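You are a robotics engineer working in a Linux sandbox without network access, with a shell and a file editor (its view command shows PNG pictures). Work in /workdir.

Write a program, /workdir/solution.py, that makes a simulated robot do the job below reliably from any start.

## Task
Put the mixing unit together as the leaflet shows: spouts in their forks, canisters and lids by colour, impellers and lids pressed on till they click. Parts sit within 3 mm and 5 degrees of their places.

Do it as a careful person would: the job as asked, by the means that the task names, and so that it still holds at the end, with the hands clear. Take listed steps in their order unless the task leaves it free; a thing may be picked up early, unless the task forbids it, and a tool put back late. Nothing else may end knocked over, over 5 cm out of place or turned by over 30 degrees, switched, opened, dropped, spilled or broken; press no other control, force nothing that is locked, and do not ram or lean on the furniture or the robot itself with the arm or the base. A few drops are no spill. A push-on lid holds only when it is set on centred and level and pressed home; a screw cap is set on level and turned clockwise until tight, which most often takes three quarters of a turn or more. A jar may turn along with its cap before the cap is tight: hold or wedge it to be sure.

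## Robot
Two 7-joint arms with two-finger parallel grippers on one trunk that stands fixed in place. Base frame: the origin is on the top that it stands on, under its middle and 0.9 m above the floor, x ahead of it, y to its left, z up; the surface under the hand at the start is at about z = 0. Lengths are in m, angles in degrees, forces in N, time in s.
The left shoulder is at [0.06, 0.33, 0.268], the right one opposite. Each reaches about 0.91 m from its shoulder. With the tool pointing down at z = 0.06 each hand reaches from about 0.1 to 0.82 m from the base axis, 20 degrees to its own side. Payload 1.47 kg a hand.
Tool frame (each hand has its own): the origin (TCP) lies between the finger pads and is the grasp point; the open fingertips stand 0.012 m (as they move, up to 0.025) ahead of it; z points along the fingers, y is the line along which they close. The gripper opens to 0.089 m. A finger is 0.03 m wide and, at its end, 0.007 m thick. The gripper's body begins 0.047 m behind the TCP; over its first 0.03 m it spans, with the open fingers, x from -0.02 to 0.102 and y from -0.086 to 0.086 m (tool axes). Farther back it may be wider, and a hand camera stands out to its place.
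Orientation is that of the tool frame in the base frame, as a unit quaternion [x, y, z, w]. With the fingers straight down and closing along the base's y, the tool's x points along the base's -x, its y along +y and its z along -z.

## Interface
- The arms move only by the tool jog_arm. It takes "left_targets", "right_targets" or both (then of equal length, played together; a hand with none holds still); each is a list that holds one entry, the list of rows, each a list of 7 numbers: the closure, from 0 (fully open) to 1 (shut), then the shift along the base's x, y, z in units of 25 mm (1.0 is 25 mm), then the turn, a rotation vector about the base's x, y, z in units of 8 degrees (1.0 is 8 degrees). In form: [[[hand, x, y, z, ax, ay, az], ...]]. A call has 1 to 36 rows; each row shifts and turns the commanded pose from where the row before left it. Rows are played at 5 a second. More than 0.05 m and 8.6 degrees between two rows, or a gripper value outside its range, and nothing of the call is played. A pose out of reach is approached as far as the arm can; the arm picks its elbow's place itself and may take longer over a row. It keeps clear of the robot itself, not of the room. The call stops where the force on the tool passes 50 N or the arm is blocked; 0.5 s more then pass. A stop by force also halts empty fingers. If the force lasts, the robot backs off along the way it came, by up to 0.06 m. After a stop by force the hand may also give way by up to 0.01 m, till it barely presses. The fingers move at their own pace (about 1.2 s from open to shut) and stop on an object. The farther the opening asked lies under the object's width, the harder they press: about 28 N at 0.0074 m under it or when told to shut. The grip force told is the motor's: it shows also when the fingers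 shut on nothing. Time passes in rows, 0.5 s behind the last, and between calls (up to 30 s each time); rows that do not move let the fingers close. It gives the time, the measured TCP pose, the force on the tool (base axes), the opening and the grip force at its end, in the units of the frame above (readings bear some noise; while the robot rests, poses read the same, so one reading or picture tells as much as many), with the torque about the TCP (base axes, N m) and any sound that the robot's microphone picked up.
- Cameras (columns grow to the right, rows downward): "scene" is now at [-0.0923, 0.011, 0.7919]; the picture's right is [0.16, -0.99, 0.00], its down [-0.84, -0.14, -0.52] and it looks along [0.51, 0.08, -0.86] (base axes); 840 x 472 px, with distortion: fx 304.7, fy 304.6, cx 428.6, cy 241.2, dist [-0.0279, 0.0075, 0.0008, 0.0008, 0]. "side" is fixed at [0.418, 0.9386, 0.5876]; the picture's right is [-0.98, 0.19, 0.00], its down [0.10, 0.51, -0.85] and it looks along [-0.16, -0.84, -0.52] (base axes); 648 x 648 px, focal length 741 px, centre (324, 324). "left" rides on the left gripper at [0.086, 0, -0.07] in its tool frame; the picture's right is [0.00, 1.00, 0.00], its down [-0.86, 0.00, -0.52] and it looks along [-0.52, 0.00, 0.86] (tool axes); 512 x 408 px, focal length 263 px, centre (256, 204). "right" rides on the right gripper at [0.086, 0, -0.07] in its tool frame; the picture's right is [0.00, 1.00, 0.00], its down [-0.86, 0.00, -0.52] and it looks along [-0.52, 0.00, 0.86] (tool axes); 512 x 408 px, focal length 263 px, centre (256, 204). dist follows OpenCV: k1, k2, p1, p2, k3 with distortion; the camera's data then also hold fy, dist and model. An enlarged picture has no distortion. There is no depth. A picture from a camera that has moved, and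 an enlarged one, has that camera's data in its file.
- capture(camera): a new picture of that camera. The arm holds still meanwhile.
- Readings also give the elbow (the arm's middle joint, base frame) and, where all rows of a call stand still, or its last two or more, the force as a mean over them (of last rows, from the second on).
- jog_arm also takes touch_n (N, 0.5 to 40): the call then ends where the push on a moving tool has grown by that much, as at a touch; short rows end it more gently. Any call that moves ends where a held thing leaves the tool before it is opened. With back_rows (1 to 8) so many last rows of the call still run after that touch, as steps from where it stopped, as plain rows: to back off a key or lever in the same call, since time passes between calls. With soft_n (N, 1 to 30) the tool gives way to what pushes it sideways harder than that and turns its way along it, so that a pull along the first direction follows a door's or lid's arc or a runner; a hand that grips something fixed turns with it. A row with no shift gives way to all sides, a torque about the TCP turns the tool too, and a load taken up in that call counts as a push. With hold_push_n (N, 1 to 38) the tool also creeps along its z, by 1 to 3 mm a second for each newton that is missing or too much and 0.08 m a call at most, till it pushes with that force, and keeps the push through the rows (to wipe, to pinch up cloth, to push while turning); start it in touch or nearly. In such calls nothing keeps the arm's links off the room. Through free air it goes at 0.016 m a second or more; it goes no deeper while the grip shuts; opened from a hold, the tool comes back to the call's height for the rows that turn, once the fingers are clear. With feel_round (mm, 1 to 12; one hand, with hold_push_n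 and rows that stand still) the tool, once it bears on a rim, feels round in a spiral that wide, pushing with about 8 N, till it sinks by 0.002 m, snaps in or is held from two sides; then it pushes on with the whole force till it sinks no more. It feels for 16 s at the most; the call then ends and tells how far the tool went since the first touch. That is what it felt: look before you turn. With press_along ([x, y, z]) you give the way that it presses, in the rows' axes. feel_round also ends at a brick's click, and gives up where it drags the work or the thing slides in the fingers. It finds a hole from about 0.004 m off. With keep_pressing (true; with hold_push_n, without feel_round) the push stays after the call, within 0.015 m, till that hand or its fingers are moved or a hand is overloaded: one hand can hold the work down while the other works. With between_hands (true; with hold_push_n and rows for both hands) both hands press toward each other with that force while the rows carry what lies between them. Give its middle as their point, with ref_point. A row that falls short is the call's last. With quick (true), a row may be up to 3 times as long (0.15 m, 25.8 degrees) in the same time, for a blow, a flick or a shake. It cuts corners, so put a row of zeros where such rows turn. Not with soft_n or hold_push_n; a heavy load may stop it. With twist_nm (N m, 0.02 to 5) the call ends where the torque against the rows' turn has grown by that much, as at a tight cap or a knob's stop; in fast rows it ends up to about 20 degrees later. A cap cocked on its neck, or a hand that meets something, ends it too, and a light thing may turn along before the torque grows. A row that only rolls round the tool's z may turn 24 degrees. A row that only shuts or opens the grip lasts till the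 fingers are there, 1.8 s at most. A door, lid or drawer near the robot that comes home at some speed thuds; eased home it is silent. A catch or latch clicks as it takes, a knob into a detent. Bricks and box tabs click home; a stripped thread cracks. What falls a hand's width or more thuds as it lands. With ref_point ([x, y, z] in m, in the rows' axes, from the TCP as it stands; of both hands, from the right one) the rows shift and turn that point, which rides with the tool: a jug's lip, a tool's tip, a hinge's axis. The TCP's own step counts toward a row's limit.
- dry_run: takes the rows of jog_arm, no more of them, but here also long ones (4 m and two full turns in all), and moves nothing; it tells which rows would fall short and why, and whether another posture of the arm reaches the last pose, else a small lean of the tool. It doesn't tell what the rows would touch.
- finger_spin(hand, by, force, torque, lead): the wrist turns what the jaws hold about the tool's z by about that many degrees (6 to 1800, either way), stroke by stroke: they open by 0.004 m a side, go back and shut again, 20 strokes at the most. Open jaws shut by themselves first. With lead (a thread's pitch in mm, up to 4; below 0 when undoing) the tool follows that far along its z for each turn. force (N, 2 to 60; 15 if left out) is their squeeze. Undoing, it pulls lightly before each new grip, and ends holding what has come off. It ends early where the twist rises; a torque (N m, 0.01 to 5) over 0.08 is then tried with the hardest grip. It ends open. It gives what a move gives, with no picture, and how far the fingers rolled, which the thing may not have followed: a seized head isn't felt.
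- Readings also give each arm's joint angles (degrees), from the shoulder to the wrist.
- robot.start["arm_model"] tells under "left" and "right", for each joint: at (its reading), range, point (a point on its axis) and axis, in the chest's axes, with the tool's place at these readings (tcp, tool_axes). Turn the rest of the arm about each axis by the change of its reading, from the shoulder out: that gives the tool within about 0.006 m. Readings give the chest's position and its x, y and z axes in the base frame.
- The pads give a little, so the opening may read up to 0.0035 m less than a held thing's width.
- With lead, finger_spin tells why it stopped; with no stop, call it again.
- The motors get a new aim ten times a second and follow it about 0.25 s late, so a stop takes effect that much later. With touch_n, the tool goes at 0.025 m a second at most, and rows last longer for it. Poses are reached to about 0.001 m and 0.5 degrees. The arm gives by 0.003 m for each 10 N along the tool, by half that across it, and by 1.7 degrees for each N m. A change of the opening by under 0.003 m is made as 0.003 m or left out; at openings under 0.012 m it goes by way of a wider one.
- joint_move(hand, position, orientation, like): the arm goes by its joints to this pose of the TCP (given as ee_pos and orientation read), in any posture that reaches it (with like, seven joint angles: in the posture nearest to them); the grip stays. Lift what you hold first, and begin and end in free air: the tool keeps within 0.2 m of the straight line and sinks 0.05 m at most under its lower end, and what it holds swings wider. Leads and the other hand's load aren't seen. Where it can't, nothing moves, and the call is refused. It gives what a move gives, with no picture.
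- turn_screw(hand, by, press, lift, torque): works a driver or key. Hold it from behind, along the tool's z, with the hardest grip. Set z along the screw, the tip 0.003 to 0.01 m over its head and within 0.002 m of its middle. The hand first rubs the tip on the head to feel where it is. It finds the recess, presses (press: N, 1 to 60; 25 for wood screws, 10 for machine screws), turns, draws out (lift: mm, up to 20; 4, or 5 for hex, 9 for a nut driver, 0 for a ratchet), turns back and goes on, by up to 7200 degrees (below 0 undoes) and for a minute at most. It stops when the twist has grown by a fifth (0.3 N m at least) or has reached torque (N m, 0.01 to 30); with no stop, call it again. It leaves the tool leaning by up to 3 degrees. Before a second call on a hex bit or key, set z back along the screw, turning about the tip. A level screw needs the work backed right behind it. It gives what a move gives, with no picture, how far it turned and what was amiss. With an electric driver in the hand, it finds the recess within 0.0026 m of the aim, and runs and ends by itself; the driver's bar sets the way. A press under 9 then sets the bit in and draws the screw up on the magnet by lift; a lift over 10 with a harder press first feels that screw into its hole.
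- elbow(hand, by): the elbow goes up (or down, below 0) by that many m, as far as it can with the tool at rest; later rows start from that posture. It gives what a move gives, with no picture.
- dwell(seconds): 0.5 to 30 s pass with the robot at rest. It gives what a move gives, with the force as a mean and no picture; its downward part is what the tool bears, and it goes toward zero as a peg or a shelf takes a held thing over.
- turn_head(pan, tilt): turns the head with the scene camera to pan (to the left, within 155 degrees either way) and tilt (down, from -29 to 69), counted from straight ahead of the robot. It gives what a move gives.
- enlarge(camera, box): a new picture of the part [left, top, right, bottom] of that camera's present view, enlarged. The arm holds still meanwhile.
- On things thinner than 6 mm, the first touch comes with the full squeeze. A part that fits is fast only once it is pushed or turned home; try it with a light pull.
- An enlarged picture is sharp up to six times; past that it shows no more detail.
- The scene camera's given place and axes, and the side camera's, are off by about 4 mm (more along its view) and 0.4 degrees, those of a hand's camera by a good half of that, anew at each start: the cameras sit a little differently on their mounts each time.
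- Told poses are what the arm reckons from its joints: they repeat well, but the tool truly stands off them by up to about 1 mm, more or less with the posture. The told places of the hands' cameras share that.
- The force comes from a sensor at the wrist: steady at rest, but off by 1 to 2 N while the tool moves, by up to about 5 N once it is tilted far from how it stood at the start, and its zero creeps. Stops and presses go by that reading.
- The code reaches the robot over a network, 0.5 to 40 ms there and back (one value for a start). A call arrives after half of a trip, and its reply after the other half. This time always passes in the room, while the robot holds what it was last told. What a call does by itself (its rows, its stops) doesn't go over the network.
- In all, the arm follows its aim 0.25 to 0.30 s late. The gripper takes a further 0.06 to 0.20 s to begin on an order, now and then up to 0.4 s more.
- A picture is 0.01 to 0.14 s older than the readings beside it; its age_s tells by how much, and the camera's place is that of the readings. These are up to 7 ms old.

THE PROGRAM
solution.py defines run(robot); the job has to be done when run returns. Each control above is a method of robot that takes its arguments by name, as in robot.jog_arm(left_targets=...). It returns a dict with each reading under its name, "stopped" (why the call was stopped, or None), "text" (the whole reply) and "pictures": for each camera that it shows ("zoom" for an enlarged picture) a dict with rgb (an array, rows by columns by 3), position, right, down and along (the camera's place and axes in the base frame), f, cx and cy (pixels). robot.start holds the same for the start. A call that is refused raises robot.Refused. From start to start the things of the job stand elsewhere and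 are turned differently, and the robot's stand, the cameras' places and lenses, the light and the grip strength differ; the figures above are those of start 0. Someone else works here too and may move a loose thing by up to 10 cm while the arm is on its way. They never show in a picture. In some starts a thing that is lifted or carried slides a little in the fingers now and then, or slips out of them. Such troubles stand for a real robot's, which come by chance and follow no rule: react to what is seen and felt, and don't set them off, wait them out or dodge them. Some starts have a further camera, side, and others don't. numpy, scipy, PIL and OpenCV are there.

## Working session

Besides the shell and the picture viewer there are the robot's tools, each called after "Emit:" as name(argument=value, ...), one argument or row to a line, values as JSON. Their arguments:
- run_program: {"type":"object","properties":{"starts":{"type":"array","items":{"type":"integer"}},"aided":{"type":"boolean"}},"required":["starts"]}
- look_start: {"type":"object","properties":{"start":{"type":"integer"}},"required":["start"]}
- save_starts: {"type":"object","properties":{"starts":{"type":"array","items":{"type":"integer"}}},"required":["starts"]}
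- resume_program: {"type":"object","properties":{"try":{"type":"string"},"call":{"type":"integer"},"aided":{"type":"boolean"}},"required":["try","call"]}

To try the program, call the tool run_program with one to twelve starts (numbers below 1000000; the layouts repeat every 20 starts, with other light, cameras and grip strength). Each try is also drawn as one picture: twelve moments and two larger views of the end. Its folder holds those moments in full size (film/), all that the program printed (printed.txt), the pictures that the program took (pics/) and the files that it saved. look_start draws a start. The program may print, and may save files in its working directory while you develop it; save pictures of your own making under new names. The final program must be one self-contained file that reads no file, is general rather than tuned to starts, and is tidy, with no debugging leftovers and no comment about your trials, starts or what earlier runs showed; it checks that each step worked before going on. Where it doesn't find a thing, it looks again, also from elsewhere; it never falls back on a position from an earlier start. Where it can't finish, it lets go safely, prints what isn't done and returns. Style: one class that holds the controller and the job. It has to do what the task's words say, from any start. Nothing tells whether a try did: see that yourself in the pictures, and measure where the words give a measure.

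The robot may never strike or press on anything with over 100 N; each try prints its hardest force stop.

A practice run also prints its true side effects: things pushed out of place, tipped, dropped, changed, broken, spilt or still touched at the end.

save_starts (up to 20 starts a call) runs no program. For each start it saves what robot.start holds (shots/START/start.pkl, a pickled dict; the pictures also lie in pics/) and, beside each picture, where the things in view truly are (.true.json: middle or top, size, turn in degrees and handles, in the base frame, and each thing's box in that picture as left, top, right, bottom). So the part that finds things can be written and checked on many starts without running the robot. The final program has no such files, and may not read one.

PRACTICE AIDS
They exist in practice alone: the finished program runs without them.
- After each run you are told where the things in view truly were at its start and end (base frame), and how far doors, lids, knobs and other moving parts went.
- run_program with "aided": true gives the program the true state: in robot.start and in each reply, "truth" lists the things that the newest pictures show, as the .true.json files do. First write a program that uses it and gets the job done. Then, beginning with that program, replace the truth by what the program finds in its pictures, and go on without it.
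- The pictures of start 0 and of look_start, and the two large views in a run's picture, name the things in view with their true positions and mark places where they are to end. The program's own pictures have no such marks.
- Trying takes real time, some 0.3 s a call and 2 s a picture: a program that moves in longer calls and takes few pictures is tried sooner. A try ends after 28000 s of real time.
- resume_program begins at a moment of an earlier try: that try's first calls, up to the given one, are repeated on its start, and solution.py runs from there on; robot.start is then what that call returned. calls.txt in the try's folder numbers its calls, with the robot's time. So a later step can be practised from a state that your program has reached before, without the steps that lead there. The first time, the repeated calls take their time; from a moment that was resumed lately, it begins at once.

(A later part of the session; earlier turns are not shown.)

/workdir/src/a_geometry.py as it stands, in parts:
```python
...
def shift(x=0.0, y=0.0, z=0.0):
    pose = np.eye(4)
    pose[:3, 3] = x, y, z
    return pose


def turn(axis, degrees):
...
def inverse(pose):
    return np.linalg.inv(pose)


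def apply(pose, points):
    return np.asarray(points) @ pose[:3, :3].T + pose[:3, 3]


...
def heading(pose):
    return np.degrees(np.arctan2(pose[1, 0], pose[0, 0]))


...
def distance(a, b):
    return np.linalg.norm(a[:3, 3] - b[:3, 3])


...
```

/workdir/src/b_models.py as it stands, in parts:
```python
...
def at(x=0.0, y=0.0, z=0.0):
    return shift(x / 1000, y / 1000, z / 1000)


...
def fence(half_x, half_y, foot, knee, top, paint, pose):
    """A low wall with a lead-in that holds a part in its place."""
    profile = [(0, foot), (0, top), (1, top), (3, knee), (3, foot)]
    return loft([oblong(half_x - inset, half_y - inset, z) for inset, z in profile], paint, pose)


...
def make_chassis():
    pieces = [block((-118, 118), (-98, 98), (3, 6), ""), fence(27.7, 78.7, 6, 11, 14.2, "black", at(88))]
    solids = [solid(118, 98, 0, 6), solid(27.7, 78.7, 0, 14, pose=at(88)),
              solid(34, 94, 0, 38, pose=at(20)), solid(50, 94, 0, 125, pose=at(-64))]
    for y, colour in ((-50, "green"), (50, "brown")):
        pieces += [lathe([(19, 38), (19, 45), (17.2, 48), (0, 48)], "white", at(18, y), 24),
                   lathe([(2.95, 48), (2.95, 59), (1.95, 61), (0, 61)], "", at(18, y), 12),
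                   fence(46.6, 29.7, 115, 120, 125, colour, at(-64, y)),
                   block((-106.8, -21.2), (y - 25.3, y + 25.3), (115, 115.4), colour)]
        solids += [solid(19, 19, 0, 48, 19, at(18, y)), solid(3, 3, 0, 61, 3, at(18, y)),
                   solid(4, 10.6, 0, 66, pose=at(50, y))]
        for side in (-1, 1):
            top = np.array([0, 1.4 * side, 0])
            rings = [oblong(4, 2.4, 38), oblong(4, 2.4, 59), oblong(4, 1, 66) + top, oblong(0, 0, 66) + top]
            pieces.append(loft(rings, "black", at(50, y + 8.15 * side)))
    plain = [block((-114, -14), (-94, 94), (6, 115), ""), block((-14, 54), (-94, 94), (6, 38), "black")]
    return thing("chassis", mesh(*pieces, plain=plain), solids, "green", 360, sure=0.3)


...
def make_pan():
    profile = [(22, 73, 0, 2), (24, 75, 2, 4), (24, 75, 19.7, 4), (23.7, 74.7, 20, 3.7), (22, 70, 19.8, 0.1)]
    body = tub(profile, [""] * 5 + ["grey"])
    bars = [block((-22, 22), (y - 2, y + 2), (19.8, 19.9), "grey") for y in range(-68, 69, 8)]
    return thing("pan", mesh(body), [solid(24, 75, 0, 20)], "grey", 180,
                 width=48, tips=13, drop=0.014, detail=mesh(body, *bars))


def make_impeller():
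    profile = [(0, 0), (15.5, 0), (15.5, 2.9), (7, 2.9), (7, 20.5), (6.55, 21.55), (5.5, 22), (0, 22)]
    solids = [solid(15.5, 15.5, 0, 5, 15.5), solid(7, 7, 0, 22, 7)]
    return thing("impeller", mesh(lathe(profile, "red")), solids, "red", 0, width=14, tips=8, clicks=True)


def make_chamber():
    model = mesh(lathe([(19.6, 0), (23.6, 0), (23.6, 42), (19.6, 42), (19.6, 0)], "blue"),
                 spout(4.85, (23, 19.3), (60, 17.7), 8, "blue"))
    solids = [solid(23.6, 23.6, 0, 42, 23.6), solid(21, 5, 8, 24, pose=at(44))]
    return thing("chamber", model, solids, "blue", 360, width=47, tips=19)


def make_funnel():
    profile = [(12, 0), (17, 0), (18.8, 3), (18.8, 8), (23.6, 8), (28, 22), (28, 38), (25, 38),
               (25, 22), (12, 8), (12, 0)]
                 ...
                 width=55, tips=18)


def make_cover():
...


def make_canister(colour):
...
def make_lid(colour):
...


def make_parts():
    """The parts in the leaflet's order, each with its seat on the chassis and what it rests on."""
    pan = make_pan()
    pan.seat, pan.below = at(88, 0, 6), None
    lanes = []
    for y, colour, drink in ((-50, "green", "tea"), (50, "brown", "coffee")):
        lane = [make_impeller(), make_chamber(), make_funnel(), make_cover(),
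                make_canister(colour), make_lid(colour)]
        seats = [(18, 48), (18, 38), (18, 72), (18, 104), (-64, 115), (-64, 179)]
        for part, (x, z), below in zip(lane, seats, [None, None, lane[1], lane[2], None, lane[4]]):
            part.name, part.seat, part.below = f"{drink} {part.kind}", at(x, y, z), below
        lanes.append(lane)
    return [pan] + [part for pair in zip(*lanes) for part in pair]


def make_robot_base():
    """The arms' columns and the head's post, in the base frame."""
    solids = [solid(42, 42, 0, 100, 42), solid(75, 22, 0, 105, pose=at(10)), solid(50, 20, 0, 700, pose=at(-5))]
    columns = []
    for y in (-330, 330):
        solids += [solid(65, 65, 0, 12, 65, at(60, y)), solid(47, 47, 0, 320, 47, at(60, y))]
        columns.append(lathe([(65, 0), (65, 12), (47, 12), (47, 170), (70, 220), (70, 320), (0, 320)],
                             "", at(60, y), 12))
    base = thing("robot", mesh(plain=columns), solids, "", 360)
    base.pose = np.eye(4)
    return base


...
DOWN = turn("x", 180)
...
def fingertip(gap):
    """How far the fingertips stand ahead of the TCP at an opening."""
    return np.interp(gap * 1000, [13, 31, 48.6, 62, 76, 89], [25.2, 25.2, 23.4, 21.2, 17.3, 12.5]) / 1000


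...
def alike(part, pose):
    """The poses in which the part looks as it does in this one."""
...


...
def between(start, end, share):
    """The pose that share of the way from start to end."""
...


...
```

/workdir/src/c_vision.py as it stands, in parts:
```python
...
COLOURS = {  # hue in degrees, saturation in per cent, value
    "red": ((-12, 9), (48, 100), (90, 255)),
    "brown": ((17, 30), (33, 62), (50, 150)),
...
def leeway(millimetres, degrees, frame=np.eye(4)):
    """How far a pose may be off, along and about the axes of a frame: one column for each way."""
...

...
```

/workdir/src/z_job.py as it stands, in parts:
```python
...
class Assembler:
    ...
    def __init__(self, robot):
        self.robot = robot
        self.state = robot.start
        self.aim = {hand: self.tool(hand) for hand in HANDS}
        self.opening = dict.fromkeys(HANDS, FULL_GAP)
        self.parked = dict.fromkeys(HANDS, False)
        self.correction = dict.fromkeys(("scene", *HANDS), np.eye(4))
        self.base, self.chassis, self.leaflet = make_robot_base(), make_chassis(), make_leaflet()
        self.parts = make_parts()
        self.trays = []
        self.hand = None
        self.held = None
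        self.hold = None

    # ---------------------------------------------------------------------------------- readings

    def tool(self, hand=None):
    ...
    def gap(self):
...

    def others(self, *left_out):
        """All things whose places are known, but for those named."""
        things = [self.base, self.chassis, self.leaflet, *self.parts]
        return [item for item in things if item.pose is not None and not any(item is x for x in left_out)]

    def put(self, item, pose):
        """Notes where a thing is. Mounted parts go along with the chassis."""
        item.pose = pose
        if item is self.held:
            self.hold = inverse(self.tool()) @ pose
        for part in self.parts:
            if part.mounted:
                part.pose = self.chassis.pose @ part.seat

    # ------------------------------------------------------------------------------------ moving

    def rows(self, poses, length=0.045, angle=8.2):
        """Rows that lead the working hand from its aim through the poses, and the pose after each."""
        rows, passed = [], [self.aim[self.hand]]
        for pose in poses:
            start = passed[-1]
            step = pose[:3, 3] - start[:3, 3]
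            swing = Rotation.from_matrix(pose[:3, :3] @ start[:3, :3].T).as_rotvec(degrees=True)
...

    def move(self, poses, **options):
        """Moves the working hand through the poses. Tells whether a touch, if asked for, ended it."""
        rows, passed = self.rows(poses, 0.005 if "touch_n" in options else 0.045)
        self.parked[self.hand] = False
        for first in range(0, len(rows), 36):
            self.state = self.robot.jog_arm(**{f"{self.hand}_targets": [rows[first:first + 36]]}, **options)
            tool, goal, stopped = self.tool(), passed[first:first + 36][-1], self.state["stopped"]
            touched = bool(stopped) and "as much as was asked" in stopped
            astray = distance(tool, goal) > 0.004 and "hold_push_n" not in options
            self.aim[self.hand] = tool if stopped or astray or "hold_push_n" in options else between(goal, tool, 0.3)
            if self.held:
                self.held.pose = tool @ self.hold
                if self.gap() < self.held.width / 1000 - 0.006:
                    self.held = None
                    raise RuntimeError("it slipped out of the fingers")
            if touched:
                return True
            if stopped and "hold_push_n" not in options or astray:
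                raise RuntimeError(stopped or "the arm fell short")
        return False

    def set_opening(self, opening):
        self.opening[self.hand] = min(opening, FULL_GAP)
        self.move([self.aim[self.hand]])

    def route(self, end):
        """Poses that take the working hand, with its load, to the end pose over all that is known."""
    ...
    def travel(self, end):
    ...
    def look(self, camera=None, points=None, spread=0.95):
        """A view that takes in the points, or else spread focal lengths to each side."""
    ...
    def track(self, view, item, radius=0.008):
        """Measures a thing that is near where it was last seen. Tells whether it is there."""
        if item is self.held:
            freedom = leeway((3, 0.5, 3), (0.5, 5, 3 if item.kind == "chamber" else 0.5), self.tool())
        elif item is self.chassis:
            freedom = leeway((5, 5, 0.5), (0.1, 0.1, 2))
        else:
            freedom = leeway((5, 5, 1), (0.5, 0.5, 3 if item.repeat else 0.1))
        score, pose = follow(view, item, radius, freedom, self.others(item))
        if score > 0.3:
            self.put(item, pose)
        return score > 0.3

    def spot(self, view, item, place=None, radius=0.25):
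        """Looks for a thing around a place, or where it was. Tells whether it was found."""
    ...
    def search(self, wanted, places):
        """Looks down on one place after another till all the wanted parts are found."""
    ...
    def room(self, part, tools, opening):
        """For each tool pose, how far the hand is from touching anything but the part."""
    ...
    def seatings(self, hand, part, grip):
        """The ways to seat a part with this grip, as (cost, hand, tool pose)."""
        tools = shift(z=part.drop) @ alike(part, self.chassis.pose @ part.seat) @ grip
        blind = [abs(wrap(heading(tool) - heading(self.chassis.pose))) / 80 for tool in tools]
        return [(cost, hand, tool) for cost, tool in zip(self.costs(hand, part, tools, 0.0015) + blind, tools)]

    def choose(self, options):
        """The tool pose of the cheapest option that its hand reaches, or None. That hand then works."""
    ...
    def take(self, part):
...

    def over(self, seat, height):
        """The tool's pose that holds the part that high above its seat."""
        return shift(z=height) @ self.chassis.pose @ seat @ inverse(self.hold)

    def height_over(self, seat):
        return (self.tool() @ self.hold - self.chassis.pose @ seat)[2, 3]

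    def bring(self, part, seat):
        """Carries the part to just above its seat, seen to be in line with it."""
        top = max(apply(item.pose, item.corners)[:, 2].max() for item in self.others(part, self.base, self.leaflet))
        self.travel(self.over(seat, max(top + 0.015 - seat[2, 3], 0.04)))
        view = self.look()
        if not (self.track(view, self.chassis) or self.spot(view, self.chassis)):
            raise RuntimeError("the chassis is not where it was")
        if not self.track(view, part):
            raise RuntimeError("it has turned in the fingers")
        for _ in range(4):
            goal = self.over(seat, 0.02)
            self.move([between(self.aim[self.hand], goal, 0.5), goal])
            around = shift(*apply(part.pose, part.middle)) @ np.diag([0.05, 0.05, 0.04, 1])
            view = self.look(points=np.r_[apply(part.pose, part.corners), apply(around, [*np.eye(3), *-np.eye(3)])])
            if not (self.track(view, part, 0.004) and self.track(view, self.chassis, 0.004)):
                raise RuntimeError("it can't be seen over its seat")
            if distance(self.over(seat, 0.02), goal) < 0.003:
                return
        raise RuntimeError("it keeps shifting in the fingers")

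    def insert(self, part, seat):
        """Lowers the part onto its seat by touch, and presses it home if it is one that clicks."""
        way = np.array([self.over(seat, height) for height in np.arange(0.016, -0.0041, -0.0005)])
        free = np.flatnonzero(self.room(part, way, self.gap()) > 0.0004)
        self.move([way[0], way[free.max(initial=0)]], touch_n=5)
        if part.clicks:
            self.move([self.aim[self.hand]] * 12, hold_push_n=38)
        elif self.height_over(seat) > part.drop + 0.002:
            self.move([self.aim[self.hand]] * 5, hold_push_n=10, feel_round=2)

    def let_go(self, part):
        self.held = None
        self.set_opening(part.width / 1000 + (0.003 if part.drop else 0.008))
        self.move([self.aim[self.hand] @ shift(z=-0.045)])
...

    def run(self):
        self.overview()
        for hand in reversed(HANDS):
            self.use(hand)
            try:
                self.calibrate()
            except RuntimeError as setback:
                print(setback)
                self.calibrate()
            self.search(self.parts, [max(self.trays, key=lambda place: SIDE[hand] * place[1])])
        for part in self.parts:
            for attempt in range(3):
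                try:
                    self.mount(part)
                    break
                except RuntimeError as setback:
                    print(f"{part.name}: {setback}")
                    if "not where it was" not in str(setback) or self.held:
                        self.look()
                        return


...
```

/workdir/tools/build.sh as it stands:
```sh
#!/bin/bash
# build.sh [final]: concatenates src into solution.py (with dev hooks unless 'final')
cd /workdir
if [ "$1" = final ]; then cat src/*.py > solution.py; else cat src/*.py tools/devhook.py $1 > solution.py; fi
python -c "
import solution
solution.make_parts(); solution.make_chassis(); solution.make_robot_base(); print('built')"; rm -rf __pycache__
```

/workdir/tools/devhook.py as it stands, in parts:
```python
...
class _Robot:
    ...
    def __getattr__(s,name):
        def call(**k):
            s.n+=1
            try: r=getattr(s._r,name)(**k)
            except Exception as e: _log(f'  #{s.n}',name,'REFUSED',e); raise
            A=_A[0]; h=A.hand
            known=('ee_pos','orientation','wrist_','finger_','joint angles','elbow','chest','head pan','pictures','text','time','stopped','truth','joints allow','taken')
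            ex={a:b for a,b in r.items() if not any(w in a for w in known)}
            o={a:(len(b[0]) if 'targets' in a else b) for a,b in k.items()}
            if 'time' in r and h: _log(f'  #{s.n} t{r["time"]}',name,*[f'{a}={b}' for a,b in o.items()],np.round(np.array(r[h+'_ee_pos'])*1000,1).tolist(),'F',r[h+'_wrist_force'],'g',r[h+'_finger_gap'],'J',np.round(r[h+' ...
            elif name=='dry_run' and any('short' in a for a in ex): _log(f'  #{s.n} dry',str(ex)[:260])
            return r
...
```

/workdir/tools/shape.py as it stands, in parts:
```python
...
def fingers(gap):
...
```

```bash
cd /workdir && cat tools/lib.py; ls runs | tail -5; ls runs/014_start5; cut -c1-260 runs/014_start5/log.txt | sed -n '55,200p'
```

```text
import pickle,sys,glob,json,time
sys.path.insert(0,'/workdir/tools')
for _f in sorted(glob.glob('/workdir/src/[a-y]_*.py')): exec(compile(open(_f).read(),_f,'exec'))
from pm import mont
np.set_printoptions(suppress=True,precision=2,linewidth=160)
def toolpose(st,h):
    T=shift(*st[h+'_ee_pos']); T[:3,:3]=Rotation.from_quat(st[h+'_orientation']).as_matrix(); return T
def overlay(view,items,sc=1,count=600):
    im=cv2.resize(np.clip(view.rgb,0,255).astype(np.uint8),None,fx=sc,fy=sc,interpolation=cv2.INTER_CUBIC)
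    for k,(m,T) in enumerate(items):
        p,d=outline(view,m,T,[SimpleNamespace(model=it[0],pose=it[1]) for j,it in enumerate(items) if j!=k],count)
        for u in (project(view,p)+0.5)*sc-0.5: 
            x,y=int(round(u[0])),int(round(u[1])); im[y,x]=(255,0,255)
            if sc>1.2: im[y:y+2,x:x+2]=(255,0,255)
    return im
KIND={'mixer chassis':lambda:make_chassis(),'mixer drip pan':make_pan,'blue whipper chamber':make_chamber,'white mixer funnel':make_funnel,'black steam cover':make_cover,
 'green tea canister':lambda:make_canister('green'),'brown coffee canister':lambda:make_canister('brown'),'red impeller':make_impeller,'green canister lid':lambda:make_lid('green'),'brown canister lid':lambda:make_lid('brown')}
_M={}
import copy
def true_items(truth):
    out=[]
    for t in truth:
        if t['name'] not in KIND: continue
        if t['name'] not in _M: _M[t['name']]=KIND[t['name']]()
        it=copy.copy(_M[t['name']]); it.name=t['name']
        back={'chamber':0.0205,'canister':0.0245}.get(it.kind,0)
        it.pose=shift(t['centre'][0],t['centre'][1],t['foot_top_z'][0])@turn('z',t['yaw']-90)@shift(-back)
        out.append(it)
    return out
def load(run):
    P=pickle.load(open(f'/workdir/runs/{run}/pics.pkl','rb'))
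    return P
def alltruth(P,upto=None):
    T={}
    for p in P[:upto]:
        for t in p.get('truth',[]): T[t['name'],tuple(t['centre'])]=t
    return list(T.values())
def hview(p,corr=np.eye(4)):
    v=make_view(p,corr)
    if p['cam'] in HANDS: v.screens=[SimpleNamespace(model=finger_screen(p['st'][p['cam']+'_finger_gap']),pose=toolpose(p['st'],p['cam']))]
    return v
THINGS={t.name:t for t in [make_robot_base(),make_chassis(),make_leaflet(),*make_parts()]}
def rundir(r): return sorted(glob.glob(f'/workdir/runs/*_start{r}'))[-1] if str(r).isdigit() else f'/workdir/runs/{r}'
def runview(r,k):
    d=rundir(r); m=pickle.load(open(d+'/pics.pkl','rb'))[k]
    rgb=cv2.imread(sorted(glob.glob(d+'/pics/*_zoom.png'))[k])[...,::-1].astype(np.float32)
    v=SimpleNamespace(rgb=cv2.GaussianBlur(rgb,(0,0),0.7),told=m['told'],pose=m['pose'],f=m['f'],centre=m['centre'],size=np.array(rgb.shape[1::-1]),layers={},screens=[])
    if m['cam'] in HANDS: v.screens=[SimpleNamespace(model=finger_screen(m['gap']),pose=m['tool'])]
    T={}
    for n,p in m['things'].items(): T[n]=copy.copy(THINGS[n]); T[n].pose=p
    return v,T,m
def tw(T): t=to_twist(T); return np.r_[t[:3]*1000,np.degrees(t[3:])]
def layout(i):
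    T={}
    for f in glob.glob(f'/workdir/shots/{i}/pics/*.true.json'):
        for t in json.load(open(f))['things']: T[(t['name'],tuple(t['centre']))]=t
    return true_items(T.values())
010_start5
011_start5
012_start5
013_start5
014_start5
calls.txt
film
film.png
log.txt
pics
pics.pkl
printed.txt
solution.py
  #33 t75.1 jog_arm left_targets=13 [196.2, 406.6, 108.8] F [-0.1, -0.3, -0.8] g 0.06 J [-26, -48, -29, 173, -4, 68, 49]  
  #34 pic 9 left f428
    reg pan 0.91 d [0.3 0.7 -0.0 -0.4 -0.0 0.1]
  #35 t78.9 jog_arm left_targets=15 touch_n=5 [195.8, 379.0, 45.2] F [-0.1, -0.3, -0.8] g 0.06 J [-20, -38, -34, 181, -5, 50, 48]  
  #36 pic 10 left f469
    reg pan 0.80 d [-0.3 -0.1 0.4 0.1 -0.2 0.0]
  #37 t81.0 jog_arm left_targets=1 [195.8, 379.0, 45.3] F [-0.2, -0.2, -0.5] g 0.0479 J [-20, -38, -34, 181, -5, 50, 48]  {'left_mean force': [0.01, -0.29, -0.58], 'right_mean force': [0.33, 0.14, -0.17]}
  #38 t82.0 jog_arm left_targets=2 [195.3, 395.1, 93.7] F [-0.1, -0.3, -1.5] g 0.0479 J [-24, -48, -31, 176, -6, 66, 50]  
 bring pan left
  #40 t88.5 jog_arm left_targets=29 [181.9, 90.3, 181.1] F [0.1, -0.2, 0.5] g 0.0479 J [54, -18, 15, 141, -5, 78, -21]  
  #41 pic 11 left f269
    reg chassis 0.58 d [-1.4 0.3 0.0 0.0 0.0 -0.1]
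    reg pan 0.53 d [-1.0 0.6 -0.1 -0.2 0.0 -0.4]
  #42 t90.1 jog_arm left_targets=4 [182.2, 91.2, 66.9] F [-0.1, 0.0, 0.6] g 0.0479 J [53, -4, 16, 150, -9, 56, -15]  
  #43 pic 12 left f418
    reg pan 0.56 d [-0.2 0.5 0.3 0.4 0.1 0.1]
    reg chassis 0.67 d [-0.1 -0.6 0.4 0.0 -0.0 0.2]
 insert pan left
  #44 t91.6 jog_arm left_targets=3 touch_n=5 [182.3, 92.1, 55.2] F [-0.6, 1.0, 4.2] g 0.0479 J [53, -2, 17, 150, -10, 54, -13]  
    height 8.08
 let_go pan left
  #45 t93.0 jog_arm left_targets=1 [181.9, 92.2, 55.0] F [-2.1, 0.9, 4.4] g 0.0509 J [53, -1, 16, 150, -10, 55, -14]  {'left_mean force': [-1.85, 0.82, 4.43], 'right_mean force': [0.29, 0.19, -0.15]}
  #46 t93.7 jog_arm left_targets=1 [181.9, 73.9, 95.9] F [0.2, -0.2, 1.3] g 0.0513 J [53, -5, 17, 145, -7, 62, -15]  
 check pan left
  #47 pic 13 left f428
    reg chassis 0.61 d [0.3 0.9 0.3 0.0 -0.0 0.1]
    reg pan 0.49 d [0.8 0.1 2.6 -0.0 -0.1 -0.1]
MOUNT TEA IMPELLER left
 take tea impeller left
 plan tea impeller left
  #48 t101.9 jog_arm left_targets=35 [250.0, 659.3, 300.0] F [-0.1, -0.1, 0.0] g 0.0889 J [1, -32, -48, 123, -24, 80, -58]  
    pick right (265.0,-245.4,37.2 h-90.0 t0.0) polar [   0.22   22.42 -112.42]
  #50 t106.9 jog_arm right_targets=17 [264.4, -245.1, 108.0] F [-0.1, 0.0, 0.2] g 0.0258 J [36, -46, -17, 174, -16, 52, 124]  
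  #51 pic 14 right f428
    reg tea impeller 0.83 d [-0.6 -0.6 0.3 -0.1 0.0 0.0]
  #52 t110.4 jog_arm right_targets=14 touch_n=5 [264.5, -245.9, 38.3] F [0.2, 0.0, 0.2] g 0.0258 J [36, -27, -21, 178, -20, 28, 125]  
  #53 pic 15 right f873
    reg tea impeller 0.31 d [-0.0 0.2 0.7 0.0 -0.0 -0.0]
  #54 t112.0 jog_arm right_targets=1 [264.4, -245.9, 38.3] F [0.3, 0.0, 0.2] g 0.0141 J [36, -27, -21, 178, -20, 28, 125]  {'left_mean force': [-0.08, -0.23, 0.03], 'right_mean force': [0.26, -0.08, 0.15]}
  #55 t113.0 jog_arm right_targets=2 [264.5, -246.0, 89.9] F [0.4, -0.3, 0.0] g 0.0141 J [36, -42, -18, 176, -17, 46, 124]  
 bring tea impeller right
  #57 t120.9 jog_arm right_targets=36 [274.6, 122.5, 179.7] F [0.0, -0.1, 0.4] g 0.0141 J [104, 12, -41, 114, 9, 58, -100]  
  #58 t122.3 jog_arm right_targets=4 [253.7, 158.6, 174.7] F [0.0, 0.2, 0.1] g 0.0141 J [100, 16, -35, 109, 11, 58, -120]  
  #59 pic 16 right f269
    reg chassis 0.69 d [1.8 -2.3 0.0 0.0 0.0 -0.1]
    reg tea impeller 0.43 d [-0.5 -1.1 0.5 -0.4 -0.0 0.0]
  #60 t123.5 jog_arm right_targets=2 [253.3, 160.2, 101.4] F [0.1, 0.2, 0.1] g 0.0141 J [100, 23, -34, 114, 17, 48, -123]  
  #61 pic 17 right f479
    reg tea impeller 0.50 d [-0.2 0.5 -0.9 0.2 -0.1 0.0]
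    reg chassis 0.62 d [0.3 0.2 0.2 -0.0 -0.0 -0.3]
 insert tea impeller right
  #62 t125.6 jog_arm right_targets=6 touch_n=5 [252.5, 160.2, 83.9] F [0.2, -0.1, 1.6] g 0.0141 J [99, 25, -32, 114, 18, 46, -124] stopped in row 6 (right hand): TOUCH 
  #63 t128.6 jog_arm right_targets=12 hold_push_n=38 [253.6, 160.3, 76.6] F [-7.1, -19.6, 39.0] g 0.0141 J [97, 26, -31, 114, 18, 45, -124]  {'left_mean force': [-0.25, -0.19, 0.13], 'right_mean force': [-5.46, -15.26, 31.52], 'heard': 'snap'}
    height -5.99
 let_go tea impeller right
  #64 t130.2 jog_arm right_targets=1 [253.5, 160.3, 76.7] F [0.0, 0.2, 0.5] g 0.022 J [97, 26, -30, 114, 18, 45, -124]  {'left_mean force': [-0.23, -0.19, 0.2], 'right_mean force': [0.11, -0.02, 0.77]}
  #65 t131.2 jog_arm right_targets=2 [252.0, 159.9, 102.7] F [0.2, 0.0, 0.0] g 0.022 J [98, 22, -31, 113, 16, 48, -122]  
 !! the arm fell short
  #66 pic 18 right f269
END mounted 1 sim 131.2 real 151 cpu 23
```

View /workdir/start0/pics/000_side.png

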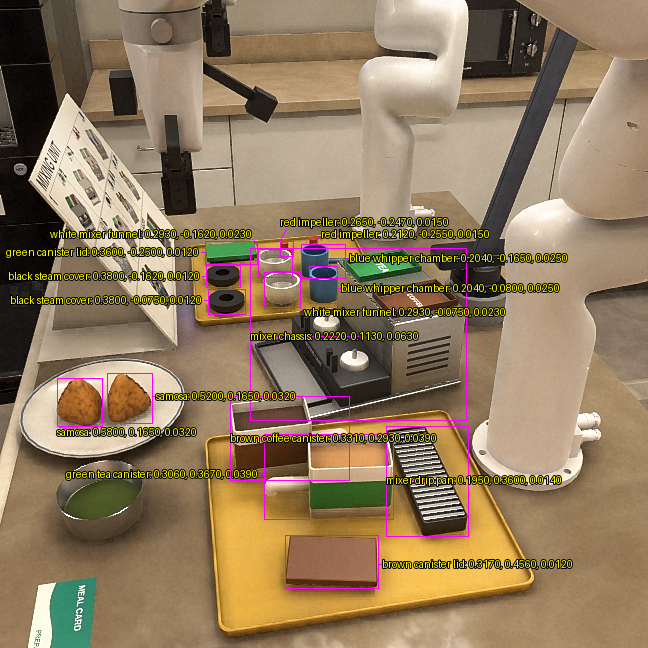

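```bash
cd /workdir && tail -8 runs/014_start5/calls.txt | cut -c1-150; cat > solution.py <<'EOF'
import numpy as np
def run(robot):
    def show(tag,r): print(tag,r['time'],np.round(np.array(r['right_ee_pos'])*1000,1),r['right_wrist_force'],r['right_finger_gap'],r.get('heard'),r['stopped'])
    show('s',robot.start)
    for n in (12,20,28,38):
        r=robot.jog_arm(right_targets=[[[1,0,0,0,0,0,0]]*5],hold_push_n=n,soft_n=4); show(n,r)
        if r.get('heard'): break
    print(r['text'][:1500])
    r=robot.dwell(seconds=0.5); show('dwell',r)
    r=robot.jog_arm(right_targets=[[[0.75,0,0,0,0,0,0]]]); show('open',r)
    r=robot.jog_arm(right_targets=[[[0.75,0,0,1,0,0,0]]]); show('up25',r)
    print(r['text'][:400])
    r=robot.dwell(seconds=0.5); show('dwell',r)
    r=robot.jog_arm(right_targets=[[[0.75,0,0,1,0,0,0]]]); show('up25',r)
EOF
```

```text
59 122.3 s enlarge
60 123.5 s jog_arm
61 123.5 s enlarge
62 125.6 s jog_arm
63 128.6 s jog_arm
64 130.2 s jog_arm
65 131.2 s jog_arm
66 131.2 s enlarge
```

Emit:
resume_program(
  try="014_start5",
  call=62,
)

```text
start 5: the program ran to its end; ended at 136 s after 8 calls; force stops 0; side effects: none; picture: runs/015_start5/film.png
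truly, at the start (base frame, m): mixer chassis middle [0.27, 0.11, 0.063], turned -90.0 degrees; mixer drip pan middle [0.195, 0.36, 0.014], turned -90.0 degrees; blue whipper chamber middle [0.204, -0.08, 0.025], turned -90.0 degrees; white mixer funnel middle [0.293, -0.075, 0.023], turned -90.0 degrees; black steam cover middle [0.38, -0.075, 0.012], turned -90.0 degrees; green tea canister middle [0.33, 0.38, 0.039], turned -90.0 degrees; blue whipper chamber middle [0.204, -0.165, 0.025], turned -90.0 degrees; white mixer funnel middle [0.293, -0.162, 0.023], turned -90.0 degrees; black steam cover middle [0.38, -0.162, 0.012], turned -90.0 degrees; brown coffee canister middle [0.331, 0.293, 0.039], turned -90.0 degrees; red impeller middle [0.174, -0.254, 0.015], turned -145.0 degrees; green canister lid middle [0.36, -0.25, 0.012], turned -90.0 degrees; red impeller middle [0.265, -0.247, 0.015], turned -90.0 degrees; brown canister lid middle [0.355, 0.467, 0.012], turned -90.0 degrees; mixing unit leaflet middle [0.555, -0.18, 0.133], turned -90.0 degrees; samosa middle [0.52, 0.165, 0.032], turned 90.0 degrees
truly, at the end (base frame, m): mixer chassis middle [0.27, 0.11, 0.063], turned -90.0 degrees; mixer drip pan middle [0.182, 0.11, 0.018], turned 90.0 degrees; blue whipper chamber middle [0.204, -0.08, 0.025], turned -90.0 degrees; white mixer funnel middle [0.293, -0.075, 0.023], turned -90.0 degrees; black steam cover middle [0.38, -0.075, 0.012], turned -90.0 degrees; green tea canister middle [0.33, 0.38, 0.039], turned -90.0 degrees; blue whipper chamber middle [0.204, -0.165, 0.025], turned -90.0 degrees; white mixer funnel middle [0.293, -0.162, 0.023], turned -90.0 degrees; black steam cover middle [0.38, -0.162, 0.012], turned -90.0 degrees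; brown coffee canister middle [0.331, 0.293, 0.039], turned -90.0 degrees; red impeller middle [0.174, -0.254, 0.015], turned -145.0 degrees; green canister lid middle [0.36, -0.25, 0.012], turned -90.0 degrees; red impeller middle [0.252, 0.16, 0.059], turned -180.0 degrees; brown canister lid middle [0.355, 0.467, 0.012], turned -90.0 degrees; yellow canister tray middle [0.28, 0.38, 0.006], turned -90.0 degrees; chai jug middle [0.25, 0.691, 0.05], turned 90.0 degrees
s 125.6 [252.6 160.1  83.5] [0.2, -0.1, 1.6] 0.0141 None stopped in row 6 (right hand): the force on the tool changed by as much as was asked; the commanded pose now lies on the row's line, as far along as the tool got
12 127.2 [252.5 160.2  83.3] [-1.0, -3.3, 11.6] 0.0141 None None
20 128.8 [252.5 160.1  83.2] [-0.7, -3.2, 17.4] 0.0141 None None
28 130.3 [252.8 159.7  78.9] [-1.3, -3.3, 24.2] 0.0141 snap None
time: 130.3
left_ee_pos: [0.25, 0.6593, 0.3002]
left_orientation: [0.985, -0.175, 0.001, -0.001]
left_wrist_force: [-0.3, -0.2, 0.1]
left_mean force: [-0.25, -0.21, 0.15]
left_wrist_torque: [0.04, -0.04, 0.0]
left_finger_gap: 0.0889
left_finger_force: 0.1
left_joint angles: [0.8, -32.2, -48.1, 123.4, -23.7, 80.0, -58.5]
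left_elbow: [-0.066, 0.371, 0.5349]
right_ee_pos: [0.2528, 0.1597, 0.0789]
right_orientation: [0.0, 1.0, 0.009, 0.004]
right_wrist_force: [-1.3, -3.3, 24.2]
right_mean force: [-1.64, -5.03, 23.5]
right_wrist_torque: [-0.13, 0.06, 0.0]
right_finger_gap: 0.0141
right_finger_force: 27.4
right_joint angles: [98.0, 24.7, -31.3, 115.2, 18.2, 43.6, -124.0]
right_elbow: [0.0641, -0.1639, 0.515]
right joints allow a turn about the tool's z of: [260.0, -60.0]
chest position: [-0.0, -0.0001, 0.268]
chest axes: [[1.0, 0.0, 0.0002], [0.0, 1.0, 0.0001], [-0.0002, -0.0001, 1.0]]
head pan, tilt: [-0.1, 56.0]
heard: snap
dwell 131.3 [252.8 159.7  78.8] [-1.1, -3.5, 24.0] 0.0141 None None
open 132.9 [252.7 159.6  78.8] [0.2, 0.0, 0.0] 0.022 None None
up25 133.7 [251.  155.6  90.1] [1.2, 1.6, -0.5] 0.0224 None None
time: 133.7
left_ee_pos: [0.25, 0.6594, 0.3001]
left_orientation: [0.985, -0.175, 0.001, -0.001]
left_wrist_force: [-0.3, -0.3, 0.1]
left_wrist_torque: [0.05, -0.04, 0.0]
left_finger_gap: 0.0889
left_finger_force: 0.0
left_joint angles: [0.9, -32.2, -48.1, 123.4, -23.7, 80.0, -58.5]
left_elbow: [-0.066, 0.371, 0.5349]
right_ee_pos: [0.251, 0.1556, 0.0901]
right_orientation: [0.0, 1.0, 0.001, 0.001
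dwell 134.7 [250.3 155.7  90.1] [1.0, 1.6, 0.2] 0.0224 None None
up25 135.5 [250.  155.5 114.5] [-0.1, 0.1, 0.1] 0.022 None None
```

```bash
cd /workdir && python - <<'EOF'
import re
p='src/b_models.py'; s=open(p).read()
a=s.index('def make_parts():'); b=s.index('def make_robot_base')
s=s[:a]+'''def make_parts(chassis):
    """The parts in the leaflet's order, each with the thing that it rests on and its seat there."""
    pan = make_pan()
    pan.below, pan.seat = chassis, at(88, 0, 6)
    lanes = []
    for y, colour, drink in ((-50, "green", "tea"), (50, "brown", "coffee")):
        chamber, funnel, canister = make_chamber(), make_funnel(), make_canister(colour)
        lane = [(make_impeller(), chassis, at(18, y, 48)), (chamber, chassis, at(18, y, 38)),
                (funnel, chamber, at(z=34)), (make_cover(), funnel, at(z=32)),
                (canister, chassis, at(-64, y, 115)), (make_lid(colour), canister, at(z=64))]
        for part, below, seat in lane:
            part.name, part.below, part.seat = f"{drink} {part.kind}", below, seat
        lanes.append([part for part, _, _ in lane])
    return [pan] + [part for pair in zip(*lanes) for part in pair]


'''+s[b:]
open(p,'w').write(s)

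p='src/c_vision.py'; s=open(p).read()
s=s.replace('"red": ((-12, 9), (48, 100), (90, 255))','"red": ((-12, 9), (45, 100), (50, 255))')
open(p,'w').write(s)

p='src/z_job.py'; s=open(p).read()
s=s.replace('make_parts()','make_parts(self.chassis)')
s=s.replace('''        self.hold = None

''','''        self.hold = None
        self.clicked = False

''',1)
s=s.replace('''    def others(self''','''    def force(self):
        return np.array(self.state[f"{self.hand}_wrist_force"])

    def others(self''',1)
a=s.index('    def put(self'); b=s.index('    # ------------------------------------------------------------------------------------ moving')
s=s[:a]+'''    def put(self, item, pose):
        """Notes where a thing is. What is mounted on it goes along."""
        for part in self.parts:
            if part.mounted and part.below is item:
                self.put(part, pose @ inverse(item.pose) @ part.pose)
        item.pose = pose
        if item is self.held:
            self.hold = inverse(self.tool()) @ pose

'''+s[b:]
a=s.index('    def move(self'); b=s.index('    def set_opening')
s=s[:a]+'''    def move(self, poses, loaded=False, **options):
        """Moves the working hand through the poses. Tells whether a touch, if asked for, ended it.

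        Under load the arm gives, so that the hand is not expected to arrive."""
        rows, passed = self.rows(poses, 0.005 if options else 0.045)
        self.parked[self.hand] = False
        for first in range(0, len(rows), 36):
            self.state = self.robot.jog_arm(**{f"{self.hand}_targets": [rows[first:first + 36]]}, **options)
            tool, goal, stopped = self.tool(), passed[first:first + 36][-1], self.state["stopped"]
            astray = distance(tool, goal) > 0.004 and not loaded
            self.aim[self.hand] = tool if stopped or astray else between(goal, tool, 0 if loaded else 0.3)
            self.clicked |= any(sound in str(self.state.get("heard")) for sound in ("snap", "click"))
            if self.held:
                self.held.pose = tool @ self.hold
                if self.gap() < self.held.width / 1000 - 0.006:
                    self.held = None
                    raise RuntimeError("it slipped out of the fingers")
            if stopped and "as much as was asked" in stopped:
                return True
            if stopped or astray:
                raise RuntimeError(stopped or "the arm fell short")
        return False

    def push(self, limit, done):
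        """Pushes down, giving way sideways, till done() or up to a force; then takes the push off."""
        rest, first = self.force(), self.tool()
        for _ in range(10):
            *sideways, against = self.force() - rest
            if done() or against > limit - 3 or distance(first, self.tool()) > 0.012:
                break
            step = shift(*0.00015 * np.array(sideways), -min(0.004, 0.0003 * (limit - against)))
            self.move([step @ self.aim[self.hand]], loaded=True)
        self.move([shift(*(self.tool() - first)[:3, 3]) @ first], loaded=True)

'''+s[b:]
s=s.replace('''        self.move([self.aim[self.hand]])

    def route''','''        self.move([self.aim[self.hand]], loaded=True)

    def route''')
s=s.replace('''        elif item is self.chassis:
            freedom = leeway((5, 5, 0.5), (0.1, 0.1, 2))
''','''        elif item is self.chassis or item.mounted:
            freedom = leeway((5, 5, 0.3), (0.1, 0.1, 2 if item.repeat else 0.1))
''')
a=s.index('    def over(self'); b=s.index('    def run(self)')
s=s[:a]+'''    def over(self, seat, height):
        """The tool's pose that holds the part that high above its seat."""
        return shift(z=height) @ self.held.below.pose @ seat @ inverse(self.hold)

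    def height_over(self, seat):
        return (self.tool() - self.over(seat, 0))[2, 3]

    def sight(self, part, radius):
        """Measures the part and what it is to rest on in one picture. Tells whether both were seen."""
        around = apply(part.below.pose @ part.seat, 0.05 * np.r_[np.eye(3), -np.eye(3)])
        view = self.look(points=np.r_[apply(part.pose, part.corners), around])
        return self.track(view, part, radius) and self.track(view, part.below, radius)

    def bring(self, part, seat):
        """Carries the part to just above its seat, seen to be in line with it."""
        top = max(apply(item.pose, item.corners)[:, 2].max() for item in self.others(part, self.base, self.leaflet))
        self.travel(self.over(seat, max(top + 0.015 - (part.below.pose @ seat)[2, 3], 0.04)))
        view = self.look()
        if not (self.track(view, self.chassis) or self.spot(view, self.chassis)):
            raise RuntimeError("the chassis is not where it was")
        if not self.track(view, part):
            raise RuntimeError("it has turned in the fingers")
        for _ in range(4):
            goal = self.over(seat, 0.02)
            self.move([between(self.aim[self.hand], goal, 0.5), goal])
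            if not self.sight(part, 0.004):
                raise RuntimeError("it can't be seen over its seat")
            if distance(self.over(seat, 0.02), goal) < 0.003:
                return
        raise RuntimeError("it keeps shifting in the fingers")

    def insert(self, part, seat):
        """Lowers the part onto its seat by touch."""
        way = np.array([self.over(seat, height) for height in np.arange(0.016, -0.0041, -0.0005)])
        free = np.flatnonzero(self.room(part, way, self.gap()) > 0.0004)
        self.clicked = False
        self.move([way[0], way[free.max(initial=0)]], touch_n=4)
        self.push(12, lambda: self.height_over(seat) < part.drop + 0.0015)

    def let_go(self, part):
        self.held = None
        self.set_opening(part.width / 1000 + (0.003 if part.drop else 0.008))
        self.move([self.aim[self.hand] @ shift(z=-0.045)])

    def press(self, part):
        """Presses the part home with the tips of the shut fingers."""
        top = apply(part.pose, (0, 0, part.corners[:, 2].max()))
        tool = shift(*top) @ shift(z=fingertip(0)) @ turn("z", heading(self.tool())) @ DOWN
        self.set_opening(0)
        self.move([shift(z=0.012) @ tool])
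        self.move([shift(z=-0.004) @ tool], touch_n=3)
        self.push(45, lambda: self.clicked)
        self.move([shift(z=0.04) @ tool])

    def check(self, part):
        """Looks whether the part sits on its seat."""
        view = self.look(spread=0.6)
        self.track(view, part.below, 0.004)
        seat = part.pose = part.below.pose @ part.seat
        if not self.track(view, part, 0.004):
            raise RuntimeError("it is not on its seat")

    def mount(self, part):
        if part.pose is None:
            self.search([part], self.trays)
        self.take(part)
        tool = self.choose(self.seatings(self.hand, part, inverse(self.hold)))
        if tool is None:
            raise RuntimeError("relay needed")
        seat = inverse(part.below.pose) @ shift(z=-part.drop) @ tool @ self.hold
        self.bring(part, seat)
        self.insert(part, seat)
        self.let_go(part)
        self.check(part)
        if part.clicks and not self.clicked or part.drop:
            self.press(part)
        part.mounted, part.pose = True, part.below.pose @ part.seat

'''+s[b:]
s=s.replace('alike(part, self.chassis.pose @ part.seat)','alike(part, part.below.pose @ part.seat)')
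open(p,'w').write(s)
EOF
sed -i 's/solution.make_parts(); solution.make_chassis();/solution.make_parts(solution.make_chassis());/' tools/build.sh
sed -i 's/^THINGS=.*/_C=make_chassis(); THINGS={t.name:t for t in [make_robot_base(),_C,make_leaflet(),*make_parts(_C)]}/' tools/lib.py
tools/build.sh
```

```text
built
```

Emit:
run_program(
  starts=[5],
)

```text
start 5: the program ran to its end; ended at 110 s after 57 calls; force stops 1, the hardest at 52 N; side effects: mx drip is still touched; picture: runs/016_start5/film.png
truly, at the start (base frame, m): mixer chassis middle [0.27, 0.11, 0.063], turned -90.0 degrees; mixer drip pan middle [0.195, 0.36, 0.014], turned -90.0 degrees; blue whipper chamber middle [0.204, -0.08, 0.025], turned -90.0 degrees; white mixer funnel middle [0.293, -0.075, 0.023], turned -90.0 degrees; black steam cover middle [0.38, -0.075, 0.012], turned -90.0 degrees; green tea canister middle [0.33, 0.38, 0.039], turned -90.0 degrees; blue whipper chamber middle [0.204, -0.165, 0.025], turned -90.0 degrees; white mixer funnel middle [0.293, -0.162, 0.023], turned -90.0 degrees; black steam cover middle [0.38, -0.162, 0.012], turned -90.0 degrees; brown coffee canister middle [0.331, 0.293, 0.039], turned -90.0 degrees; red impeller middle [0.174, -0.254, 0.015], turned -145.0 degrees; green canister lid middle [0.36, -0.25, 0.012], turned -90.0 degrees; red impeller middle [0.265, -0.247, 0.015], turned -90.0 degrees; brown canister lid middle [0.355, 0.467, 0.012], turned -90.0 degrees; mixing unit leaflet middle [0.555, -0.18, 0.133], turned -90.0 degrees; samosa middle [0.52, 0.165, 0.032], turned 90.0 degrees
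truly, at the end (base frame, m): mixer chassis middle [0.27, 0.11, 0.063], turned -90.0 degrees; mixer drip pan middle [0.182, 0.11, 0.018], turned 90.0 degrees; blue whipper chamber middle [0.204, -0.08, 0.025], turned -90.0 degrees; white mixer funnel middle [0.293, -0.075, 0.023], turned -90.0 degrees; black steam cover middle [0.38, -0.075, 0.012], turned -90.0 degrees; green tea canister middle [0.33, 0.38, 0.039], turned -90.0 degrees; blue whipper chamber middle [0.204, -0.165, 0.025], turned -90.0 degrees; white mixer funnel middle [0.293, -0.162, 0.023], turned -90.0 degrees; black steam cover middle [0.38, -0.162, 0.012], turned -90.0 degrees; brown coffee canister middle [0.331, 0.293, 0.039], turned -90.0 degrees; red impeller middle [0.174, -0.254, 0.015], turned -145.0 degrees; green canister lid middle [0.36, -0.25, 0.012], turned -90.0 degrees; red impeller middle [0.265, -0.247, 0.015], turned -90.0 degrees; brown canister lid middle [0.355, 0.467, 0.012], turned -90.0 degrees; yellow draining tray middle [0.28, -0.16, 0.006], turned -90.0 degrees; yellow canister tray middle [0.28, 0.38, 0.006], turned -90.0 degrees
pan: stopped in row 1 (left hand): the force on the tool passed its limit at 52 N (the readings are from after the stop); the commanded pose is now the measured one
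```

```bash
cd /workdir && cat > tools/lg.sh <<'EOF'
#!/bin/bash
# lg.sh start [from-pattern] [lines]: compact log
d=$(ls -d /workdir/runs/*_start$1 2>/dev/null | tail -1); [ -z "$d" ] && d=/workdir/runs/$1
sed -E "s/'(left|right)_mean force': \[[^]]*\],? ?//g; s/\{\}//; s/jog_arm (left|right)_targets=/r/; s/, /,/g; s/ +$//" $d/log.txt | grep -m1 -A${3:-60} -E "${2:-.}" | cut -c1-${W:-170}
EOF
chmod +x tools/lg.sh; sed -i "s/'joints allow','taken')/'joints allow','taken','mean force')/" tools/devhook.py; tools/lg.sh 5 "insert pan"
```

```text
 insert pan left
  #44 t97.9 r3 touch_n=4 [182.2,92.0,55.4] F [-0.8,-0.5,1.9] g 0.0479 J [58,-1,11,150,-10,55,-13]
  #45 t98.6 r1 [182.2,92.1,55.4] F [-0.3,-0.5,1.5] g 0.0479 J [58,-1,11,150,-10,55,-13]
    height 9.71
 let_go pan left
  #46 t100.0 r1 [181.9,92.4,55.2] F [-2.1,0.6,0.9] g 0.0509 J [58,-1,11,150,-10,55,-13]
  #47 t100.9 r2 [182.0,73.4,96.2] F [0.1,0.0,0.9] g 0.0513 J [59,-5,12,144,-8,63,-14]
 check pan left
  #48 pic 13 left f428
    reg chassis 0.63 d [-0.2 0.4 0.0 -0.0 0.0 -0.0]
    reg pan 0.47 d [0.1 -0.7 -0.7 -0.1 0.0 -0.2]
 press pan left
  #49 t102.9 r1 [182.1,73.4,96.0] F [0.0,-0.1,1.1] g 0.0 J [59,-4,12,144,-8,63,-14]
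  #50 t104.1 r3 [182.8,110.1,62.4] F [0.0,0.4,-0.2] g 0.0 J [61,-24,-1,172,0,32,-29]
  #51 t105.5 r4 touch_n=3 [183.0,109.1,52.5] F [-1.8,2.6,7.3] g 0.0 J [61,-22,-1,172,0,29,-29] stopped in row 4 (left hand): TOUCH
  #52 t106.3 r1 [183.4,108.8,52.5] F [-2.3,4.5,12.7] g 0.0 J [61,-21,-1,172,0,29,-29]
  #53 t107.1 r1 [183.4,108.8,52.4] F [-6.3,6.8,23.8] g 0.0 J [61,-21,-1,172,0,29,-29]
  #54 t107.8 r1 [183.3,108.8,52.4] F [-5.6,12.3,35.5] g 0.0 J [61,-21,-1,172,0,29,-29]
  #55 t108.6 r1 [183.4,108.8,52.3] F [-9.9,11.9,45.4] g 0.0 J [61,-21,-1,172,0,29,-29]
  #56 t109.6 r1 [183.2,109.0,52.5] F [-0.8,0.7,2.3] g 0.0 J [61,-22,-1,172,0,29,-29] stopped in row 1 (left hand): the force on the tool passed its limit at 52 N (the rea
 !! stopped in row 1 (left hand): the force on the tool passed its limit at 52 N (the readings are from after the stop); the commanded pose is now the measured one
  #57 pic 14 left f269
END mounted 0 sim 109.6 real 132 cpu 29
```

```bash
cd /workdir && python - <<'EOF'
p='src/b_models.py'; s=open(p).read()
s=s.replace("chassis, at(88, 0, 6)","chassis, at(88, 0, 8)").replace("fence(27.7, 78.7, 6, 11, 14.2","fence(27.7, 78.7, 8, 11, 14.2").replace("drop=0.014","drop=0.012")
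s=s.replace("[13, 31, 48.6, 62, 76, 89], [25.2, 25.2,","[0, 13, 31, 48.6, 62, 76, 89], [24.4, 25.2, 25.2,")
open(p,'w').write(s)
p='src/z_job.py'; s=open(p).read()
s=s.replace("0.00015 * np.array(sideways)","0.0002 * np.array(sideways)").replace("self.push(45, lambda: self.clicked)","self.push(40 if part.clicks else 10, lambda: self.clicked)")
open(p,'w').write(s)
EOF
tools/build.sh
```

```text
built
```

Emit:
run_program(
  starts=[5],
)

```text
start 5: the program ran to its end; ended at 257 s after 158 calls; force stops 0; side effects: mx bowl0 is still touched; picture: runs/017_start5/film.png
truly, at the start (base frame, m): mixer chassis middle [0.27, 0.11, 0.063], turned -90.0 degrees; mixer drip pan middle [0.195, 0.36, 0.014], turned -90.0 degrees; blue whipper chamber middle [0.204, -0.08, 0.025], turned -90.0 degrees; white mixer funnel middle [0.293, -0.075, 0.023], turned -90.0 degrees; black steam cover middle [0.38, -0.075, 0.012], turned -90.0 degrees; green tea canister middle [0.33, 0.38, 0.039], turned -90.0 degrees; blue whipper chamber middle [0.204, -0.165, 0.025], turned -90.0 degrees; white mixer funnel middle [0.293, -0.162, 0.023], turned -90.0 degrees; black steam cover middle [0.38, -0.162, 0.012], turned -90.0 degrees; brown coffee canister middle [0.331, 0.293, 0.039], turned -90.0 degrees; red impeller middle [0.174, -0.254, 0.015], turned -145.0 degrees; green canister lid middle [0.36, -0.25, 0.012], turned -90.0 degrees; red impeller middle [0.265, -0.247, 0.015], turned -90.0 degrees; brown canister lid middle [0.355, 0.467, 0.012], turned -90.0 degrees; mixing unit leaflet middle [0.555, -0.18, 0.133], turned -90.0 degrees; samosa middle [0.52, 0.165, 0.032], turned 90.0 degrees
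truly, at the end (base frame, m): mixer chassis middle [0.27, 0.11, 0.063], turned -90.0 degrees; mixer drip pan middle [0.182, 0.109, 0.018], turned 90.0 degrees; blue whipper chamber middle [0.232, 0.16, 0.061], turned -90.0 degrees; white mixer funnel middle [0.254, 0.16, 0.158], turned 80.0 degrees; black steam cover middle [0.38, -0.075, 0.012], turned -90.0 degrees; green tea canister middle [0.33, 0.38, 0.039], turned -90.0 degrees; blue whipper chamber middle [0.232, 0.059, 0.061], turned -90.0 degrees; white mixer funnel middle [0.293, -0.162, 0.023], turned -90.0 degrees; black steam cover middle [0.38, -0.162, 0.012], turned -90.0 degrees; brown coffee canister middle [0.331, 0.293, 0.039], turned -90.0 degrees; red impeller middle [0.252, 0.06, 0.059], turned 135.0 degrees; green canister lid middle [0.36, -0.25, 0.012], turned -90.0 degrees; red impeller middle [0.252, 0.16, 0.059], turned 90.0 degrees; brown canister lid middle [0.355, 0.467, 0.012], turned -90.0 degrees; yellow canister tray middle [0.28, 0.38, 0.006], turned -90.0 degrees; samosa middle [0.52, 0.165, 0.032], turned 90.0 degrees
tea funnel: it has turned in the fingers
```

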